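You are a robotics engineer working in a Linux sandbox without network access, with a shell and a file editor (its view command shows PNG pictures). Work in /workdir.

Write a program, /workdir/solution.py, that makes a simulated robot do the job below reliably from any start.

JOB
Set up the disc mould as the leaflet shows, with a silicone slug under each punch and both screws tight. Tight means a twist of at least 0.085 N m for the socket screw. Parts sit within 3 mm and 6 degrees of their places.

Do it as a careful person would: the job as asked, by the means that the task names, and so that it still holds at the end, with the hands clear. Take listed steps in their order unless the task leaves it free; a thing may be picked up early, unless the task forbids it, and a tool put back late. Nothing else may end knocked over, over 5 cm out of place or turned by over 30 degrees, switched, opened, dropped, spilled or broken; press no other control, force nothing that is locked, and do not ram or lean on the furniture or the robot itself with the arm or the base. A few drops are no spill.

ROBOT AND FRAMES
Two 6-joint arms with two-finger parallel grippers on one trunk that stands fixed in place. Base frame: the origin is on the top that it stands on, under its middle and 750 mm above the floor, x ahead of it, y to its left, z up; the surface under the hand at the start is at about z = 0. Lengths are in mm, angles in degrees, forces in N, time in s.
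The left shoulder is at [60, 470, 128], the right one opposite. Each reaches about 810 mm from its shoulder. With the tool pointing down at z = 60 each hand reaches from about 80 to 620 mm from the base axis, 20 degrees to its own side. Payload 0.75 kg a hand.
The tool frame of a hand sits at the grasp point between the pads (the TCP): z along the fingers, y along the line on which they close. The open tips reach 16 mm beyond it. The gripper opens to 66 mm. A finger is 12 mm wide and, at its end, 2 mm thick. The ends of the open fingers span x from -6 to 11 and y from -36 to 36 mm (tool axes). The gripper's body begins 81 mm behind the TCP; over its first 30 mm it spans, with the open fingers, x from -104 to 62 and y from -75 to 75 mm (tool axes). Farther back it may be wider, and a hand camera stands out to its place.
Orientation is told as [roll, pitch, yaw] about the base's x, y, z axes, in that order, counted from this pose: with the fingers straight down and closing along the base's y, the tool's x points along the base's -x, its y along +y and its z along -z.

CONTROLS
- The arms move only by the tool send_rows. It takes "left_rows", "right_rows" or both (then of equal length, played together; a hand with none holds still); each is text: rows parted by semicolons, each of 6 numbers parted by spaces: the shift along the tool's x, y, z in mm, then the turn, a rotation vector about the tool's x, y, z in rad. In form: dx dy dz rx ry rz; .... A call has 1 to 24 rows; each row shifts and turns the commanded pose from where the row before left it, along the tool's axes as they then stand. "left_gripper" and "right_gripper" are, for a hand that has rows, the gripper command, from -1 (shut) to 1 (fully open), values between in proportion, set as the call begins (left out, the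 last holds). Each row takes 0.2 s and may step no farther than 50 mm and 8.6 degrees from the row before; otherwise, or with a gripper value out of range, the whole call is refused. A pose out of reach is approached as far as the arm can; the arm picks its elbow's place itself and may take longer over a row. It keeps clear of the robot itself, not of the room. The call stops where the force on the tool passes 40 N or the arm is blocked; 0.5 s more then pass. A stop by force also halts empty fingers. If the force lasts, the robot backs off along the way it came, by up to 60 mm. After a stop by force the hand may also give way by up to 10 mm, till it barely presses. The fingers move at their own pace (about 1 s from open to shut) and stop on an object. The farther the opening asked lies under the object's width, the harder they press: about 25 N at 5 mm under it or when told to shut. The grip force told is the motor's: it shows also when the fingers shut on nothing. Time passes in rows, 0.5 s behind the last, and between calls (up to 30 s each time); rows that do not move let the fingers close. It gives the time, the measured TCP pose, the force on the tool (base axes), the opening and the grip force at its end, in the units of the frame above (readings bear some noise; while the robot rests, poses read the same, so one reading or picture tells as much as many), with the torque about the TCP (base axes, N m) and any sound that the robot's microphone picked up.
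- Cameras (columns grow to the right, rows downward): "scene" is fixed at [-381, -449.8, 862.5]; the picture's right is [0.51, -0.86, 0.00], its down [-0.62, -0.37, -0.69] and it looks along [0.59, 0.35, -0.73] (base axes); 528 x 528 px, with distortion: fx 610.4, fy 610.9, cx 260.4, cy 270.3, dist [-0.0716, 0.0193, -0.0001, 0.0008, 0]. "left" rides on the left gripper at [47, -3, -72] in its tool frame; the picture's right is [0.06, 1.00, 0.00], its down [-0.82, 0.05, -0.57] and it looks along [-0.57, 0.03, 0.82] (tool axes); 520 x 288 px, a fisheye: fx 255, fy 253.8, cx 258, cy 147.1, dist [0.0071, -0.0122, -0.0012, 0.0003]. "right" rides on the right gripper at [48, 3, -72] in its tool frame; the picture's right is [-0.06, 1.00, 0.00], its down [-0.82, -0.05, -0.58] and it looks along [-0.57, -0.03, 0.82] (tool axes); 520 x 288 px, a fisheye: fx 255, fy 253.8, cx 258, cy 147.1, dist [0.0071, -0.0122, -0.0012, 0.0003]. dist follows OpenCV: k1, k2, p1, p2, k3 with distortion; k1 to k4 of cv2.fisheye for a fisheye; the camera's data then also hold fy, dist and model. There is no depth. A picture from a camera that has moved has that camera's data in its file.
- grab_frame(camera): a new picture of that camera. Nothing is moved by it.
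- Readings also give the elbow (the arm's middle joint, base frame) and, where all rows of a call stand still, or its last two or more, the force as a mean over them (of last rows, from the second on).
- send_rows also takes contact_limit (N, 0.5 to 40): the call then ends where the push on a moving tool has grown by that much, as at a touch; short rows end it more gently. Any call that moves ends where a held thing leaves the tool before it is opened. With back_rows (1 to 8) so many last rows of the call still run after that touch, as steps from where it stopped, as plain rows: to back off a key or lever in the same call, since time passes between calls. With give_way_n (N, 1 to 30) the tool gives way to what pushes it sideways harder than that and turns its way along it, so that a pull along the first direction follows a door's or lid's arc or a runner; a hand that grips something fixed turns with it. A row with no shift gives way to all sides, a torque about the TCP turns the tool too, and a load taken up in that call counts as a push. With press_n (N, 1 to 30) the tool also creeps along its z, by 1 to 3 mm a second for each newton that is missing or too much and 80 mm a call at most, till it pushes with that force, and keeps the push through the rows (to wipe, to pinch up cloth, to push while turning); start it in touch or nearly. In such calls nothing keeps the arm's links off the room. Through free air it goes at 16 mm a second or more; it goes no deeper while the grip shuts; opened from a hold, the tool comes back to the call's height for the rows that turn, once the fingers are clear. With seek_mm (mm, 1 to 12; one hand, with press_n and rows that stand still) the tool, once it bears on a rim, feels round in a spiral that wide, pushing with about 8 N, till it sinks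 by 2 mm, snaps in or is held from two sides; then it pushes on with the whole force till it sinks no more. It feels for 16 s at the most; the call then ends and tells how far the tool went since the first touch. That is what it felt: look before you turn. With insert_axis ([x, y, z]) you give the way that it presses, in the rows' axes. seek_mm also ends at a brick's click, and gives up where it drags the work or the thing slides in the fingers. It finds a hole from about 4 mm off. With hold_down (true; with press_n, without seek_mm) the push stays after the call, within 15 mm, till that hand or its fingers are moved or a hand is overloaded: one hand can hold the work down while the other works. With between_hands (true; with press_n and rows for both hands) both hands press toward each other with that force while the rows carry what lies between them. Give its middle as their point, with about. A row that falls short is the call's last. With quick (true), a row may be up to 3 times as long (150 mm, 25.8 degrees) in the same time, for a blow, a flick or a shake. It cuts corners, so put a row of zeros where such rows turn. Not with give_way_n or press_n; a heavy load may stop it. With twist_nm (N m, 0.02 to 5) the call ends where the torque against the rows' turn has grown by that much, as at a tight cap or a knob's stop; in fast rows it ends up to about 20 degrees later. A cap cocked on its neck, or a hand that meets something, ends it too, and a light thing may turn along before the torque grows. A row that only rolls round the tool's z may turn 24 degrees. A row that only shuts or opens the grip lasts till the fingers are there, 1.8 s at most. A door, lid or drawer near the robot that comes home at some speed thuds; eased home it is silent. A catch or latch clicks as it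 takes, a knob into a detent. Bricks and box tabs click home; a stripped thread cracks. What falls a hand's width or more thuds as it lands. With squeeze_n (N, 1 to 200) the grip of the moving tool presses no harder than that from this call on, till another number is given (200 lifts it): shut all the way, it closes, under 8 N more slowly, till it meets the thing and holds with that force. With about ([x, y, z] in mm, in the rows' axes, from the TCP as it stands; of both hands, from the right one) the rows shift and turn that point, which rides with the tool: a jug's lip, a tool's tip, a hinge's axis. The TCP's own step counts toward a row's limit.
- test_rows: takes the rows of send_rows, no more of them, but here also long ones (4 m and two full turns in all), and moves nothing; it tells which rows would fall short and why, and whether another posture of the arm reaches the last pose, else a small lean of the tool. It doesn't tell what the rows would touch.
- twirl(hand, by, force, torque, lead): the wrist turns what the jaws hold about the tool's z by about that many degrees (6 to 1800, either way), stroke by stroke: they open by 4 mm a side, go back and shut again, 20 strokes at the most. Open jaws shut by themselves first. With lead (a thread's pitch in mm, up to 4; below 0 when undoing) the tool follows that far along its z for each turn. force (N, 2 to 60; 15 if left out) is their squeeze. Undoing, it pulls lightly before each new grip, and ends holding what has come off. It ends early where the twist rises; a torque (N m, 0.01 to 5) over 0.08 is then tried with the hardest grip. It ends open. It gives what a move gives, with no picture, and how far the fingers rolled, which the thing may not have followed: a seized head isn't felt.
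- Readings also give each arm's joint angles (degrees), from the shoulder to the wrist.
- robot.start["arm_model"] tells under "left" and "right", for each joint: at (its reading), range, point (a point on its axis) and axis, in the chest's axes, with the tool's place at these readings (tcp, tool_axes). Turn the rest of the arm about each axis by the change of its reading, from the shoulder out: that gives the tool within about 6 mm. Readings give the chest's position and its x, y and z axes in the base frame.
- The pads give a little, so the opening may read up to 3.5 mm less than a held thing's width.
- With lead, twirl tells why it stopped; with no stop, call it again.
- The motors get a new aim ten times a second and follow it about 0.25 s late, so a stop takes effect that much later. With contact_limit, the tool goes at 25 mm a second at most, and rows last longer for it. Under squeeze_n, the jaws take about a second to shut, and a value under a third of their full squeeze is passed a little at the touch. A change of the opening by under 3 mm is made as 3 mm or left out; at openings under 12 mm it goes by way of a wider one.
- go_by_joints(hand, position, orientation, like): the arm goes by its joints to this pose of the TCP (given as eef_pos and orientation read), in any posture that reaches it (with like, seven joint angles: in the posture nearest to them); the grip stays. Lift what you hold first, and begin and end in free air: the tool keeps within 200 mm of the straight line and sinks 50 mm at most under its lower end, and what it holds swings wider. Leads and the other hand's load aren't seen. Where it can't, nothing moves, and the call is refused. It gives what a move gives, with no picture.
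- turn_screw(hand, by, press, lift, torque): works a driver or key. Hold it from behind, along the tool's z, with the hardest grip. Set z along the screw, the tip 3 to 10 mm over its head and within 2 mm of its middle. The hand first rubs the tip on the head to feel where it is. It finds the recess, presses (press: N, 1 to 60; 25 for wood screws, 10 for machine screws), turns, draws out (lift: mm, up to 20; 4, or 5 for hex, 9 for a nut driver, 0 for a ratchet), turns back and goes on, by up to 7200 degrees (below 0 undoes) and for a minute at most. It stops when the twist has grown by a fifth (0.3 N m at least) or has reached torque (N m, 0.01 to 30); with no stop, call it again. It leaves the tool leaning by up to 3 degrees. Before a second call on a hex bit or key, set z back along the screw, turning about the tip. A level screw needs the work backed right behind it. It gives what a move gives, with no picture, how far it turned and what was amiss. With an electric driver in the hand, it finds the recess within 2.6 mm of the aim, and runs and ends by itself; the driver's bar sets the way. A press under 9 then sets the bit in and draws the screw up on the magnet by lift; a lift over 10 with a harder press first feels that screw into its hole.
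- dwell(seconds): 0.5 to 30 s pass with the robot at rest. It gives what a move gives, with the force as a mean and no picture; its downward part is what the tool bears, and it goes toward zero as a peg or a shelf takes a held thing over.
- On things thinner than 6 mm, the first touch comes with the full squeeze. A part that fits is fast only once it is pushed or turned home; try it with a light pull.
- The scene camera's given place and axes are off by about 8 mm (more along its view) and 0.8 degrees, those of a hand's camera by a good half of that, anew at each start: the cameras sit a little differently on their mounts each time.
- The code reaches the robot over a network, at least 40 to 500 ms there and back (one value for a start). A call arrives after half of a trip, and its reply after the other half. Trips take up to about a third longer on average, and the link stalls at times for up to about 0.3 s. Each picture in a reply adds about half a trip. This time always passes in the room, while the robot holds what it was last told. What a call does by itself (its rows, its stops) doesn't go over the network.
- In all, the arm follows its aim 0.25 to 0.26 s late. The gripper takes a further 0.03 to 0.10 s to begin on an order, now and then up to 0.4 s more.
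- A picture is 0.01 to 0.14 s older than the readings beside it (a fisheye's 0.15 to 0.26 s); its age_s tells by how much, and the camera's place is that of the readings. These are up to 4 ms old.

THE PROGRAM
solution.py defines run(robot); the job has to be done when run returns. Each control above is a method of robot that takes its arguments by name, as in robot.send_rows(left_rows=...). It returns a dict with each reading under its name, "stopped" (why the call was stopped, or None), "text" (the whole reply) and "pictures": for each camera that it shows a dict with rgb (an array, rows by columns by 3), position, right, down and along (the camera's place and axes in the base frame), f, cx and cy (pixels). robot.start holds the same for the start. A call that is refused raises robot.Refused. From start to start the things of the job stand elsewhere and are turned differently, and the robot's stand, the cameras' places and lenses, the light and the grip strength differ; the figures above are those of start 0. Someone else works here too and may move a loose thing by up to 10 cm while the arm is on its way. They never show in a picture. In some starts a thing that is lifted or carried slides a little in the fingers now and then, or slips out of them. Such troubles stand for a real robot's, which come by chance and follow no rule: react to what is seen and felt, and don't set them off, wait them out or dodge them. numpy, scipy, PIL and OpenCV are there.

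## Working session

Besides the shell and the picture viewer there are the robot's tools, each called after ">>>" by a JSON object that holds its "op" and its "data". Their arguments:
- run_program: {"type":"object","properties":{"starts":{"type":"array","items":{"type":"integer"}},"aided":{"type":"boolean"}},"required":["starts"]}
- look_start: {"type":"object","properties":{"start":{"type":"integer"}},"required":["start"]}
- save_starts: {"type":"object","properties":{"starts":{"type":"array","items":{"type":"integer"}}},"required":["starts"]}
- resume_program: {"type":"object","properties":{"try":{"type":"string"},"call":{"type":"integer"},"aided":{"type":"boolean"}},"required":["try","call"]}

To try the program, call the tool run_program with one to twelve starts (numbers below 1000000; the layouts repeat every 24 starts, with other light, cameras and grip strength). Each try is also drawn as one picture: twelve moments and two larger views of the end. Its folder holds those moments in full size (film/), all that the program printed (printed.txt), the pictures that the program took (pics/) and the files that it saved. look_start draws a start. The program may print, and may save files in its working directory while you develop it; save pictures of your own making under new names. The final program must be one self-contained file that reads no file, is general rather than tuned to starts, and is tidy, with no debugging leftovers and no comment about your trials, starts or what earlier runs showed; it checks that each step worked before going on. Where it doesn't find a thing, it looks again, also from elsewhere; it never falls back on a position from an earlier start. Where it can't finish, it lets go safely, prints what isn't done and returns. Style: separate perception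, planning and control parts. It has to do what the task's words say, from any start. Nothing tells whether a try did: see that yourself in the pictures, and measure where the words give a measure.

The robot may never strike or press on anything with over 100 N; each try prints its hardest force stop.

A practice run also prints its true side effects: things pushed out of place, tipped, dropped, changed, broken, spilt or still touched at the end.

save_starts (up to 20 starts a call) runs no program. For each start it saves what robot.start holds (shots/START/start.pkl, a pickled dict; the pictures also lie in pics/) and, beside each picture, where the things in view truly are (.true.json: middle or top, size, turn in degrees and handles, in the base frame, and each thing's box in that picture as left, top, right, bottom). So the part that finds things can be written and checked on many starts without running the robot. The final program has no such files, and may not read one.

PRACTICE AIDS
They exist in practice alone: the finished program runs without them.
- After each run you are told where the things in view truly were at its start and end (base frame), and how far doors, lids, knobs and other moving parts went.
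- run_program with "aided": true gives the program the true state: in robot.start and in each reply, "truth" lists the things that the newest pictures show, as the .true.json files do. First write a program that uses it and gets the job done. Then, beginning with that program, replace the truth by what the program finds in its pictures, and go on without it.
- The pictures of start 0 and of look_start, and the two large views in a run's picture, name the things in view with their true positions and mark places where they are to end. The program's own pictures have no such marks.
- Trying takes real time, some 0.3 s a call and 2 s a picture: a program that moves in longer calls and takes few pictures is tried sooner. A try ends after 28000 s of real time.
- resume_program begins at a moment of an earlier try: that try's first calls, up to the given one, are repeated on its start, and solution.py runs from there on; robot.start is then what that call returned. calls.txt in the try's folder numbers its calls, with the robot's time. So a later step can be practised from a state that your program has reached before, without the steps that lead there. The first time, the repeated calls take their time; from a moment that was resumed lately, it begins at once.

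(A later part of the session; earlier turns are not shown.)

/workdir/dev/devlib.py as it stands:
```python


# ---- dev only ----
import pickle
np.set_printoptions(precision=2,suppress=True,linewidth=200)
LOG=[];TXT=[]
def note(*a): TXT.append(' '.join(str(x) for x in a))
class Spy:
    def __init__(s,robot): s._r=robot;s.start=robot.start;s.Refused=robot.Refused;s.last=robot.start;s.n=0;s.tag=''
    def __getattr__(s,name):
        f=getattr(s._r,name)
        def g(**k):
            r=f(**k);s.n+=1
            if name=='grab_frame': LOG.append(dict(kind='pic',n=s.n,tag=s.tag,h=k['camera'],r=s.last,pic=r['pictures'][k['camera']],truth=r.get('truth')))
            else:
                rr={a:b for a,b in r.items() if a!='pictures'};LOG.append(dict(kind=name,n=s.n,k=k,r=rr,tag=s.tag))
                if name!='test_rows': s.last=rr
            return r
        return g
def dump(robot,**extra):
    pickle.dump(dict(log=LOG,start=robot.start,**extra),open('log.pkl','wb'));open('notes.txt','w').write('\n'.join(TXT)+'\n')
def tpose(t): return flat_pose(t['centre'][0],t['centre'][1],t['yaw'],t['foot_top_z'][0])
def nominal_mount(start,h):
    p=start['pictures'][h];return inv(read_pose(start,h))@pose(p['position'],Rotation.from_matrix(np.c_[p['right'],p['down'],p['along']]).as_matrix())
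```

>>> {"op": "run_program", "data": {"starts": [0,7], "aided": true}}

```text
start 0: the program crashed; ended at 204 s after 63 calls; force stops 0; side effects: none; picture: runs/016_start0/film.png
truly, at the start (base frame, mm): mould bolster middle [206.0, -31.0, 14.0], turned -53.0 degrees; cavity insert middle [71.0, 120.0, 20.0], turned -108.0 degrees; silicone slug middle [161.0, -240.0, 6.0], turned -119.0 degrees; brass punch middle [105.0, -194.0, 14.0], turned -66.0 degrees; cavity insert middle [74.0, 179.0, 20.0], turned -60.0 degrees; silicone slug middle [193.0, -302.0, 6.0], turned -57.0 degrees; brass punch middle [99.0, -280.0, 14.0], turned -79.0 degrees; silicone slug middle [179.0, -339.0, 6.0], turned -87.0 degrees; brass punch middle [178.0, -400.0, 14.0], turned -81.0 degrees; retainer plate middle [176.0, 216.0, 6.0], turned -89.0 degrees; press plate middle [280.0, 218.0, 6.0], turned -115.0 degrees; guide pillar middle [257.0, -312.0, 44.0], turned -88.0 degrees; guide pillar middle [259.0, -362.0, 44.0], turned -88.0 degrees; stem thermometer middle [262.0, -420.0, 28.0], turned -88.0 degrees; socket screw middle [253.0, -222.0, 26.0], turned -88.0 degrees; socket screw middle [255.0, -264.0, 26.0], turned -88.0 degrees
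truly, at the end (base frame, mm): mould bolster middle [206.0, -31.0, 14.0], turned -53.0 degrees; cavity insert middle [71.0, 120.0, 20.0], turned -108.0 degrees; silicone slug middle [161.0, -240.0, 6.0], turned -119.0 degrees; brass punch middle [105.0, -194.0, 14.0], turned -66.0 degrees; cavity insert middle [74.0, 179.0, 20.0], turned -60.0 degrees; silicone slug middle [193.0, -302.0, 6.0], turned -57.0 degrees; brass punch middle [99.0, -280.0, 14.0], turned -79.0 degrees; cavity insert middle [108.0, 298.0, 20.0], turned -103.0 degrees; silicone slug middle [179.0, -339.0, 6.0], turned -87.0 degrees; brass punch middle [178.0, -400.0, 14.0], turned -81.0 degrees; retainer plate middle [176.0, 216.0, 6.0], turned -89.0 degrees; press plate middle [280.0, 218.0, 6.0], turned -115.0 degrees; guide pillar middle [257.0, -312.0, 44.0], turned -88.0 degrees; guide pillar middle [259.0, -362.0, 44.0], turned -88.0 degrees; socket screw middle [253.0, -222.0, 26.0], turned -88.0 degrees; socket screw middle [255.0, -264.0, 26.0], turned -88.0 degrees
Traceback (most recent call last):
  File "solution.py", line 1118, in run
    c=c0+rng.uniform(-1,1,6)*1.2;play([c,c]+[c+p for p in pat]);o.append(c-A.joints);e.append(carry(A.arm.tool(A.joints),pt)-carry(A.arm.tool(c),pt))
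                                 ~~~~^^^^^^^^^^^^^^^^^^^^^^^^^^
  File "solution.py", line 1107, in play
    Ts=[A.command]+[A.arm.tool(c) for c in cs];A.send([step_of(inv(a)@b) for a,b in zip(Ts,Ts[1:])])
                                               ~~~~~~^^^^^^^^^^^^^^^^^^^^^^^^^^^^^^^^^^^^^^^^^^^^^^^
  File "solution.py", line 890, in send
    self.reply = self.robot.send_rows(**{f"{self.side}_rows": rows_text(part)}, **options)
                 ~~~~~~~~~~~~~~~~~~~~^^^^^^^^^^^^^^^^^^^^^^^^^^^^^^^^^^^^^^^^^^^^^^^^^^^^^
  File "solution.py", line 1089, in g
    r=f(**k);s.n+=1
Refused: row 4 steps farther than a row can; nothing moved

start 7: the program crashed; ended at 190 s after 63 calls; force stops 0; side effects: none; picture: runs/016_start7/film.png
truly, at the start (base frame, mm): mould bolster middle [140.0, -82.0, 14.0], turned -120.0 degrees; cavity insert middle [14.0, 95.0, 20.0], turned -124.0 degrees; silicone slug middle [254.0, -186.0, 6.0], turned -66.0 degrees; brass punch middle [248.0, -231.0, 14.0], turned -86.0 degrees; cavity insert middle [46.0, 185.0, 20.0], turned -81.0 degrees; silicone slug middle [152.0, -228.0, 6.0], turned -79.0 degrees; brass punch middle [109.0, -250.0, 14.0], turned -119.0 degrees; cavity insert middle [38.0, 246.0, 20.0], turned -102.0 degrees; silicone slug middle [150.0, -273.0, 6.0], turned -85.0 degrees; brass punch middle [113.0, -343.0, 14.0], turned -99.0 degrees; retainer plate middle [130.0, 151.0, 6.0], turned -104.0 degrees; press plate middle [233.0, 231.0, 6.0], turned -99.0 degrees; guide pillar middle [312.0, -306.0, 44.0], turned -88.0 degrees; guide pillar middle [314.0, -356.0, 44.0], turned -88.0 degrees; stem thermometer middle [316.0, -414.0, 28.0], turned -88.0 degrees; socket screw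 middle [308.0, -216.0, 26.0], turned -88.0 degrees
truly, at the end (base frame, mm): mould bolster middle [140.0, -82.0, 14.0], turned -120.0 degrees; cavity insert middle [14.0, 95.0, 20.0], turned -124.0 degrees; silicone slug middle [254.0, -186.0, 6.0], turned -66.0 degrees; brass punch middle [248.0, -231.0, 14.0], turned -86.0 degrees; cavity insert middle [46.0, 185.0, 20.0], turned -81.0 degrees; silicone slug middle [152.0, -228.0, 6.0], turned -79.0 degrees; brass punch middle [109.0, -250.0, 14.0], turned -119.0 degrees; cavity insert middle [38.0, 246.0, 20.0], turned -102.0 degrees; silicone slug middle [150.0, -273.0, 6.0], turned -85.0 degrees; brass punch middle [113.0, -343.0, 14.0], turned -99.0 degrees; retainer plate middle [130.0, 151.0, 6.0], turned -104.0 degrees; press plate middle [233.0, 231.0, 6.0], turned -99.0 degrees; guide pillar middle [312.0, -306.0, 44.0], turned -88.0 degrees; guide pillar middle [314.0, -356.0, 44.0], turned -88.0 degrees; stem thermometer middle [316.0, -414.0, 28.0], turned -88.0 degrees; socket screw middle [308.0, -216.0, 26.0], turned -88.0 degrees
Traceback (most recent call last):
  File "solution.py", line 1118, in run
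    c=c0+rng.uniform(-1,1,6)*1.2;play([c,c]+[c+p for p in pat]);o.append(c-A.joints);e.append(carry(A.arm.tool(A.joints),pt)-carry(A.arm.tool(c),pt))
                                 ~~~~^^^^^^^^^^^^^^^^^^^^^^^^^^
  File "solution.py", line 1107, in play
    Ts=[A.command]+[A.arm.tool(c) for c in cs];A.send([step_of(inv(a)@b) for a,b in zip(Ts,Ts[1:])])
                                               ~~~~~~^^^^^^^^^^^^^^^^^^^^^^^^^^^^^^^^^^^^^^^^^^^^^^^
  File "solution.py", line 890, in send
    self.reply = self.robot.send_rows(**{f"{self.side}_rows": rows_text(part)}, **options)
                 ~~~~~~~~~~~~~~~~~~~~^^^^^^^^^^^^^^^^^^^^^^^^^^^^^^^^^^^^^^^^^^^^^^^^^^^^^
  File "solution.py", line 1089, in g
    r=f(**k);s.n+=1
Refused: row 4 steps farther than a row can; nothing moved
```

```bash
cd /workdir && cat runs/016*/notes.txt
```

```text
none lag mean [-0.14 -0.89 -0.42  0.06  0.06 -0.17] sd [0.22 0.51 0.49 0.16 0.27 0.31] tip sd [2.7  1.47 5.1 ]
still lag mean [-0.09 -0.79 -0.43  0.09  0.07 -0.08] sd [0.14 0.47 0.41 0.15 0.26 0.12] tip sd [1.9  0.87 3.36]
roll lag mean [ 0.02 -1.07 -0.44  0.   -0.01  0.28] sd [0.05 0.44 0.23 0.12 0.08 0.19] tip sd [1.17 0.64 3.23]
wig lag mean [ 0.11 -0.92 -0.45 -0.02  0.1   0.06] sd [0.05 0.37 0.15 0.09 0.18 0.13] tip sd [0.89 0.42 2.95]
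pitch2 lag mean [ 0.01 -1.08 -0.76  0.    0.44 -0.03] sd [0.05 0.42 0.24 0.09 0.27 0.18] tip sd [0.88 0.64 3.67]
all2 lag mean [ 0.05 -1.2  -0.94 -0.03  0.62  0.16] sd [0.11 0.14 0.17 0.07 0.19 0.14] tip sd [0.73 0.84 1.09]
none lag mean [ 0.21 -0.94 -0.16  0.01 -0.1   0.19] sd [0.17 0.48 0.31 0.18 0.16 0.29] tip sd [2.31 1.25 4.56]
still lag mean [ 0.03 -0.52 -0.37  0.04 -0.09 -0.01] sd [0.15 0.49 0.35 0.16 0.23 0.24] tip sd [1.78 1.07 3.37]
roll lag mean [ 0.03 -1.04 -0.34  0.01 -0.09  0.27] sd [0.08 0.39 0.11 0.09 0.14 0.1 ] tip sd [0.44 0.62 3.09]
wig lag mean [ 0.09 -0.85 -0.4  -0.01 -0.04  0.03] sd [0.07 0.34 0.11 0.11 0.19 0.08] tip sd [0.85 0.54 2.78]
pitch2 lag mean [-0.03 -1.02 -0.67 -0.02  0.31 -0.06] sd [0.05 0.45 0.24 0.05 0.31 0.12] tip sd [0.42 0.43 3.89]
all2 lag mean [-0.04 -1.14 -1.01  0.08  0.68 -0.13] sd [0.13 0.15 0.15 0.08 0.16 0.14] tip sd [0.97 0.9  1.25]
```

```bash
cd /workdir && ls && wc -l src/*.py dev/*.py && cat build.sh
```

```text
__pycache__
build.sh
dev
pics
runs
shots
solution.py
src
start0
tmp
    80 src/00_head.py
   234 src/10_shapes.py
   150 src/20_picture.py
   113 src/22_calib.py
    77 src/30_kin.py
   174 src/32_plan.py
   151 src/50_hand.py
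    97 src/52_insert.py
    34 dev/base0.py
    40 dev/base1.py
    31 dev/base2.py
    48 dev/bol.py
    18 dev/common.py
    24 dev/devlib.py
    38 dev/e1.py
    20 dev/e2.py
    29 dev/e3.py
    62 dev/e4.py
    63 dev/e4lib.py
    18 dev/e5.py
    20 dev/e6.py
    18 dev/e7.py
    29 dev/e8.py
    55 dev/fing.py
    23 dev/kin.py
    44 dev/meas.py
    50 dev/off.py
    37 dev/survey_dev.py
    25 dev/t1.py
    33 dev/util.py
    67 dev/vis0.py
  1902 total
#!/bin/bash
# usage: build.sh [dev script]  -> solution.py
cd /workdir
if [ -n "$1" ]; then cat src/[0-8]*.py dev/devlib.py "$1" > solution.py; else cat src/*.py > solution.py; fi
python -m py_compile solution.py && wc -l solution.py
```

```bash
cd /workdir && cat src/00_head.py src/10_shapes.py src/20_picture.py
```

```text
"""Sets up the disc mould: inserts, retainer plate, screws, slugs, punches, pillars, press plate, thermometer.

Parts of the file:
  shapes      what the parts and the robot measure
  perception  shapes fitted to the pictures of the hand cameras, and the arms calibrated from them
  planning    kinematics, clearances, choice of grasps and paths
  control     moves, grips and insertions
  job         the leaflet's steps, each one checked

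Lengths are in mm. Poses are 4 x 4 matrices; a_b is the pose of frame b in frame a.
"""
import itertools
from dataclasses import dataclass, field

import cv2
import numpy as np
from numpy.linalg import inv, norm
from scipy.spatial.transform import Rotation

UP = np.array([0.0, 0.0, 1.0])
TOOL_DOWN = np.diag([-1.0, 1.0, -1.0])


class Trouble(Exception):
    """A step did not work."""


def pose(position=(0, 0, 0), rotation=None):
    matrix = np.eye(4)
    matrix[:3, 3] = position
    if rotation is not None:
        matrix[:3, :3] = rotation
    return matrix


def turn(rotvec):
    return cv2.Rodrigues(np.array(rotvec, float))[0]


def rotvec_of(rotation):
    return Rotation.from_matrix(rotation).as_rotvec()


def flat_pose(x, y, yaw=0.0, z=0.0):
    """An upright pose; yaw in degrees."""
    return pose((x, y, z), turn(UP * np.radians(yaw)))


def yaw_of(matrix):
    return np.degrees(np.arctan2(matrix[1, 0], matrix[0, 0]))


def tilt_of(matrix):
    return np.degrees(np.arccos(np.clip(matrix[2, 2], -1, 1)))


def wrap(degrees, period=360.0):
    return (degrees + period / 2) % period - period / 2


def step_pose(step):
    """The pose of a shift and a rotation vector."""
    return pose(step[:3], turn(step[3:6]))


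def step_of(matrix):
    return np.r_[matrix[:3, 3], rotvec_of(matrix[:3, :3])]


def pose_gap(a, b):
    """Shift and turn, in their parent's axes, that take pose b to pose a."""
    return np.r_[a[:3, 3] - b[:3, 3], rotvec_of(a[:3, :3] @ b[:3, :3].T)]


def shifted(matrix, shift):
    return pose(shift) @ matrix


def carry(matrix, points):
    return np.asarray(points, float) @ matrix[:3, :3].T + matrix[:3, 3]


# ======================================================================================================
# Shapes
# ======================================================================================================

def ring(x, y, z, radius, count):
    """Points and tangents of a level circle."""
    angle = (np.arange(count) + 0.5) * 2 * np.pi / count
    cos, sin, one = np.cos(angle), np.sin(angle), np.ones(count)
    return np.c_[x + radius * cos, y + radius * sin, z * one], np.c_[-sin, cos, 0 * one]


def line(start, end, count):
    """Points and tangents of a straight edge."""
    start, span = np.array(start, float), np.subtract(end, start, dtype=float)
    share = (np.arange(count) + 0.5) / count
    return start + share[:, None] * span, np.tile(span / norm(span), (count, 1))


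def join(curves):
    return np.vstack([c[0] for c in curves]), np.vstack([c[1] for c in curves])


def sight_span(start, end, low, high):
    """The shares of sight lines, from start to end, between which one coordinate lies within low..high."""
    run = np.where(np.abs(end - start) < 1e-9, 1e-9, end - start)
    a, b = (low - start) / run, (high - start) / run
    return np.minimum(a, b), np.maximum(a, b)


@dataclass(frozen=True)
class Round:
    """A turned part, standing on z = 0: cylinders (radius, from z, to z), and the radius of a bore in its top."""
    name: str
    colour: str
    steps: tuple
    bore: float = 0.0

    @property
    def height(self):
        return self.steps[-1][2]

    @property
    def radius(self):
        return max(step[0] for step in self.steps)

    def top_edges(self):
        radii = [r for r in (self.steps[-1][0], self.bore) if r]
        return join([ring(0, 0, self.height, r, 24) for r in radii])

    def edges(self, eye):
        """The edges that an eye at this place of the part's frame can see."""
        curves = [ring(0, 0, self.height, self.bore, 36)] if self.bore else []
        bearing, distance = np.arctan2(eye[1], eye[0]), norm(eye[:2])
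        for radius, low, high in self.steps:
            count = int(np.clip(4 * radius, 20, 48))
            curves += [ring(0, 0, low, radius, count), ring(0, 0, high, radius, count)]
            if distance > 1.3 * radius:
                for angle in bearing + np.arccos(radius / distance) * np.array([-1, 1]):
                    x, y = radius * np.cos(angle), radius * np.sin(angle)
                    curves.append(line((x, y, low), (x, y, high), int(np.clip((high - low) / 2.5, 2, 30))))
        points, tangents = join(curves)
        seen = ~self.hides(points, eye, -0.05)
        return points[seen], tangents[seen]

    def hides(self, points, eye, swell):
        hidden = np.zeros(len(points), bool)
        run = (eye - points)[:, :2]
        nearest = -(points[:, :2] * run).sum(1) / ((run ** 2).sum(1) + 1e-9)
        for radius, low, high in self.steps:
            first, last = sight_span(points[:, 2], eye[2], low - swell, high + swell)
            first, last = np.maximum(first, 0), np.minimum(last, 1)
            share = np.clip(nearest, first, np.maximum(first, last))
            hidden |= (first < last) & (norm(points[:, :2] + share[:, None] * run, axis=1) < radius + swell)
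        return hidden

    def face(self):
        """Points of the top face."""
        outer = self.steps[-1][0]
        radii = [(outer + self.bore) / 2] if self.bore else [0.3 * outer, 0.65 * outer]
        return join([ring(0, 0, self.height, r, 16) for r in radii])[0]

    def surround(self, margin):
        """Points of the ground around it."""
        return ring(0, 0, 0, self.radius + margin, 24)[0]

    def skin(self):
        """Points all over it."""
        return np.vstack([ring(0, 0, z, r, 8)[0] for r, low, high in self.steps
                          for z in np.linspace(low, high, int((high - low) / 15) + 2)])

    def distance(self, points):
        out = norm(points[:, :2], axis=1)
        return np.min([np.hypot(np.maximum(out - r, 0), np.maximum(np.maximum(low - points[:, 2], points[:, 2] - high), 0))
                       for r, low, high in self.steps], axis=0)


@dataclass(frozen=True)
class Block:
    """A flat part, lying on z = 0 about its middle, with holes (x, y, radius) in its top."""
    name: str
    colour: str
    length: float
    width: float
    height: float
    holes: tuple = ()

    def corners(self, z, margin=0.0):
        x, y = self.length / 2 + margin, self.width / 2 + margin
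        return np.array([(x, y, z), (-x, y, z), (-x, -y, z), (x, -y, z)])

    def rim(self, z, spacing, margin=0.0):
        corners = self.corners(z, margin)
        return [line(a, b, int(norm(b - a) / spacing) + 1) for a, b in zip(corners, np.roll(corners, -1, 0))]

    def top_edges(self):
        return join(self.rim(self.height, 8) + [ring(x, y, self.height, r, 16) for x, y, r in self.holes if r > 5])

    def edges(self, eye):
        return join(self.rim(self.height, 3.5)
                    + [ring(x, y, self.height, r, int(np.clip(3.5 * r, 12, 40))) for x, y, r in self.holes])

    def hides(self, points, eye, swell):
        half = np.array([self.length, self.width, self.height]) / 2
        middle = UP * half
        first, last = sight_span(points, eye, middle - half - swell, middle + half + swell)
        return np.maximum(first.max(1), 0) < np.minimum(last.min(1), 1)

    def face(self):
        x, y = np.meshgrid(np.linspace(-0.46, 0.46, 13) * self.length, np.linspace(-0.38, 0.38, 4) * self.width)
        points = np.c_[x.ravel(), y.ravel(), np.full(x.size, self.height)]
        for x, y, radius in self.holes:
            points = points[norm(points[:, :2] - (x, y), axis=1) > radius + 2]
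        return points

    def surround(self, margin):
        return join(self.rim(0, 15, margin))[0]

    def skin(self):
        return join(self.rim(0, 20) + self.rim(self.height, 20) + [(self.corners(0), self.corners(0))])[0]

    def distance(self, points):
        half = np.array([self.length, self.width, self.height]) / 2
        return norm(np.maximum(np.abs(points - UP * half) - half, 0), axis=1)


@dataclass(frozen=True)
class Stack:
    """Things that are put together and seen as one."""
    members: tuple

    def edges(self, eye):
        curves = []
        for member in self.members:
            points, tangents = member.shape.edges(carry(inv(member.pose), eye))
            points, tangents = carry(member.pose, points), tangents @ member.pose[:3, :3].T
            seen = ~hidden_by([other for other in self.members if other is not member], points, eye)
            curves.append((points[seen], tangents[seen]))
        return join(curves)


def hidden_by(things, points, eye):
    hidden = np.zeros(len(points), bool)
    for thing in things:
        own = inv(thing.pose)
        hidden |= thing.shape.hides(carry(own, points), carry(own, eye), 0.7)
    return hidden


def holes(places, radius, shift=0.0):
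    return tuple((x + shift, y, radius) for x, y in places)


# Places in the bolster's frame; its x runs toward the thermometer's end.
POCKETS = ((-48.0, 0.0), (-12.0, 0.0), (24.0, 0.0))
SCREW_HOLES = ((-80.0, -13.0), (56.0, 13.0))
PILLAR_HOLES = ((-80.0, 13.0), (56.0, -13.0))
THERMOMETER_HOLE = (88.0, 0.0)
PLATE_MIDDLE = (-12.0, 0.0)

BOLSTER = Block("bolster", "steel", 200.0, 66.0, 28.0, holes(POCKETS, 15.2) + holes(PILLAR_HOLES, 6.1)
                + holes(SCREW_HOLES, 2.6) + holes([THERMOMETER_HOLE], 3.0))
RETAINER = Block("retainer plate", "red", 160.0, 50.0, 12.0, holes(POCKETS, 12.9, 12) + holes(PILLAR_HOLES, 6.6, 12)
                 + holes(SCREW_HOLES, 3.4, 12))
PRESS_PLATE = Block("press plate", "blue", 160.0, 50.0, 12.0, holes(PILLAR_HOLES, 6.8, 12))
RACK = Block("rack", "beige", 230.0, 36.0, 26.0)
INSERT = Round("insert", "steel", ((14.9, 0.0, 17.0), (12.45, 17.0, 39.6)), bore=9.0)
SLUG = Round("slug", "white", ((8.5, 0.0, 10.0),))
PUNCH = Round("punch", "brass", ((8.4, 0.0, 16.3), (12.25, 16.3, 26.7)))
SCREW = Round("screw", "black", ((2.5, 0.0, 19.5), (4.75, 19.5, 26.0)))
PILLAR = Round("pillar", "steel", ((6.0, 0.0, 79.0),))
THERMOMETER = Round("thermometer", "white", ((2.9, 0.0, 34.7), (15.0, 34.7, 46.5)))


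class Fingers:
    """The fingers in the tool's frame. Their y is counted outward from the half opening."""

    TIP_NEAR = np.array([8.47, 0.22, 16.7])
    TIP_FAR = np.array([-1.52, -0.09, 15.76])
    ROOT_FAR = np.array([-21.83, 5.59, -40.0])
    BACK_NEAR = np.array([17.15, 22.87, -30.0])

    def __init__(self, opening):
        self.opening = opening

    def both(self, points):
        return [np.multiply(points, (1, side, 1)) + (0, side * self.opening / 2, 0) for side in (-1, 1)]

    def edges(self, eye):
        curves = []
        for near, far, root, back in self.both([self.TIP_NEAR, self.TIP_FAR, self.ROOT_FAR, self.BACK_NEAR]):
            curves += [line(0.85 * near + 0.15 * far, 0.15 * near + 0.85 * far, 8), line(far, root, 30),
                       line(near, 0.4 * near + 0.6 * back, 24)]
        return join(curves)

    def outlines(self):
        """For each finger, its outline from the back over the tip to the root."""
        near, far, root, back = self.TIP_NEAR, self.TIP_FAR, self.ROOT_FAR, self.BACK_NEAR
        return self.both([back, (back + near) / 2, near, far, (far + root) / 2, root, 1.3 * root - 0.3 * far])


@dataclass(eq=False)
class Thing:
    """A shape at a pose."""
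    shape: object
    pose: np.ndarray

    @property
    def place(self):
        return self.pose[:3, 3]

    def seen_from(self, frame):
        return Thing(self.shape, inv(frame) @ self.pose)


# ======================================================================================================
# Perception: pictures, and shapes fitted to their edges
# ======================================================================================================

class Picture:
    """A picture of a hand camera, with the arm's joints and the fingers' opening at that moment."""

    def __init__(self, data, side, joints, opening):
        self.side, self.joints, self.opening = side, joints, opening
        self.focal = np.array([data["f"], data["fy"]])
        self.centre = np.array([data["cx"], data["cy"]])
        self.distortion = np.asarray(data["dist"], float)
        self.rgb = cv2.GaussianBlur(np.asarray(data["rgb"], np.float32), (0, 0), 0.7)
        rows, columns = self.rgb.shape[:2]
        self.clear = np.zeros((rows, columns), np.uint8)
        cv2.circle(self.clear, (columns // 2, rows // 2), columns // 2 - 4, 1, -1)
        self.clear[:3] = self.clear[-3:] = 0

    def bend(self, angle):
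        k, square = self.distortion, angle ** 2
        return 1 + square * (k[0] + square * (k[1] + square * (k[2] + square * k[3])))

    def project(self, points):
        out = np.hypot(points[..., 0], points[..., 1]) + 1e-9
        angle = np.minimum(np.arctan2(out, points[..., 2]), 1.6)
        return self.centre + self.focal * points[..., :2] * (angle * self.bend(angle) / out)[..., None]

    def rays(self, pixels):
        flat = (pixels - self.centre) / self.focal
        bent = norm(flat, axis=-1, keepdims=True) + 1e-9
        angle = bent
        for _ in range(5):
            angle = bent / self.bend(angle)
        return np.concatenate([flat / bent * np.sin(angle), np.cos(angle)], axis=-1)

    def mask_fingers(self, tool_camera):
        covered = np.zeros_like(self.clear)
        rows, columns = covered.shape
        for outline, edge in zip(Fingers(self.opening).outlines(), (-40, columns + 40)):
            pixels = self.project(carry(inv(tool_camera), outline))
            knuckle = pixels[0, 1] - 14
            pixels = np.r_[pixels, [(edge, rows + 100), (edge, knuckle), (pixels[0, 0], knuckle)]]
            cv2.fillPoly(covered, [np.round(pixels).astype(np.int32)], 1)
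        self.clear[cv2.dilate(covered, np.ones((5, 5))) > 0] = 0

    def shows(self, pixels):
        column, row = np.round(pixels[..., 0]).astype(int), np.round(pixels[..., 1]).astype(int)
        rows, columns = self.clear.shape
        return self.clear[np.clip(row, 0, rows - 1), np.clip(column, 0, columns - 1)] > 0

    def sample(self, pixels, image=None):
        """Values at pixels, which come as rows of points."""
        pixels = np.asarray(pixels, np.float32)
        return cv2.remap(self.rgb if image is None else image, pixels[..., 0], pixels[..., 1], cv2.INTER_CUBIC,
                         borderMode=cv2.BORDER_REPLICATE)

    def edges_across(self, pixels, normals, reach, keep=3):
        """Offsets along the normals, and strengths (0 to 1), of the strongest edges near each pixel."""
        offsets = np.arange(-np.ceil(reach) - 1, np.ceil(reach) + 1.01, 0.5)
        tangents = normals[:, ::-1] * (1, -1)
        profile = np.mean([self.sample((pixels + side * tangents)[:, None] + offsets[:, None] * normals[:, None])
                           for side in (-1, 0, 1)], axis=0)
        slope = norm(profile[:, 2:] - profile[:, :-2], axis=2)
        before, here, after = slope[:, :-2], slope[:, 1:-1], slope[:, 2:]
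        peaks = np.where((here > before) & (here >= after), here, 0)
        within = np.clip(0.5 * (before - after) / np.minimum(before - 2 * here + after, -1e-6), -0.5, 0.5)
        best = np.argsort(-peaks, axis=1)[:, :keep]
        strength = np.take_along_axis(peaks, best, 1) ** 2
        return offsets[2:-2][best] + 0.5 * np.take_along_axis(within, best, 1), strength / (strength + 7.0 ** 2)


@dataclass
class Fit:
    """A part's pose in the camera's frame. The information is that of a small step in the part's own frame."""
    pose: np.ndarray
    score: float = 0.0
    seen: float = 0.0
    information: np.ndarray = field(default_factory=lambda: np.zeros((6, 6)))


def spread(shift, degrees):
    """The covariance of a small step, from standard deviations."""
    return np.diag(np.r_[np.broadcast_to(shift, 3), np.radians(np.broadcast_to(degrees, 3))] ** 2)


def adjoint(a_b):
    """Maps a small step in frame b to the same motion as a step in frame a."""
    rotation = a_b[:3, :3]
    return np.block([[rotation, np.cross(a_b[:3, 3], rotation.T).T], [np.zeros((3, 3)), rotation]])


def spread_in(a_b, covariance):
    """A covariance given in frame b, seen in frame a."""
    return adjoint(a_b) @ covariance @ adjoint(a_b).T


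def visible_edges(picture, shape, camera_part, blockers):
    """The shape's edge points that the picture shows, their pixels and normals, and their share of all its edges."""
    part_camera = inv(camera_part)
    points, tangents = shape.edges(part_camera[:3, 3])
    in_camera = carry(camera_part, points)
    pixels = picture.project(in_camera)
    seen = picture.shows(pixels) & ~hidden_by(blockers, in_camera, np.zeros(3))
    along = picture.project(carry(camera_part, points[seen] + 0.1 * tangents[seen])) - pixels[seen]
    normals = along[:, ::-1] * (1, -1) / (norm(along, axis=1, keepdims=True) + 1e-12)
    return points[seen], pixels[seen], normals, seen.mean()


COARSE = (7.0, 5.0, 3.5, 2.2, 1.4, 1.0, 0.8)
FINE = (3.0, 2.0, 1.3, 0.9, 0.8)


def fit_shape(picture, shape, guess, covariance, widths=FINE, blockers=(), start=None):
    """Moves a shape from its guessed pose until its edges lie on the picture's, searching ever more narrowly.

    The covariance tells how far the guess may be off. Blockers are things in the camera's frame that hide edges.
    """
    current, prior = guess if start is None else start, inv(covariance)
    nudges = np.array([0.01] * 3 + [1e-4] * 3)
    for width in widths:
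        points, pixels, normals, seen = visible_edges(picture, shape, current, blockers)
        if len(points) < 10:
            return Fit(current)
        offsets, strength = picture.edges_across(pixels, normals, max(3.0, 2 * width))

        def slide(at):
            return ((picture.project(carry(at, points)) - pixels) * normals).sum(1)

        slopes = np.stack([slide(current @ step_pose(step)) for step in np.diag(nudges)], 1) / nudges
        for _ in range(3):
            misses = offsets - slide(current)[:, None]
            weights = strength * np.exp(-0.5 * (misses / width) ** 2)
            weights /= (weights.sum(1, keepdims=True) + 0.15) * (1.5 * width) ** 2
            information = slopes.T @ (slopes * weights.sum(1)[:, None])
            pull = slopes.T @ (weights * misses).sum(1) - prior @ step_of(inv(guess) @ current)
            current = current @ step_pose(np.linalg.solve(information + prior, pull))
    return Fit(current, (strength * np.exp(-0.5 * misses ** 2)).max(1).mean(), seen, information)


def fit_around(picture, shape, guess, covariance, offsets, widths=FINE, blockers=()):
    """The best fit among those that start from these offsets of the guess, given in the part's frame."""
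    fits = [fit_shape(picture, shape, guess, covariance, widths, blockers, guess @ offset) for offset in offsets]
    return max(fits, key=lambda fit: fit.score * min(fit.seen, 0.5))


def star(radius, count=6):
    """No shift, and shifts of this length in all level directions."""
    return [pose()] + [pose(shift) for shift in ring(0, 0, 0, radius, count)[0]]
```

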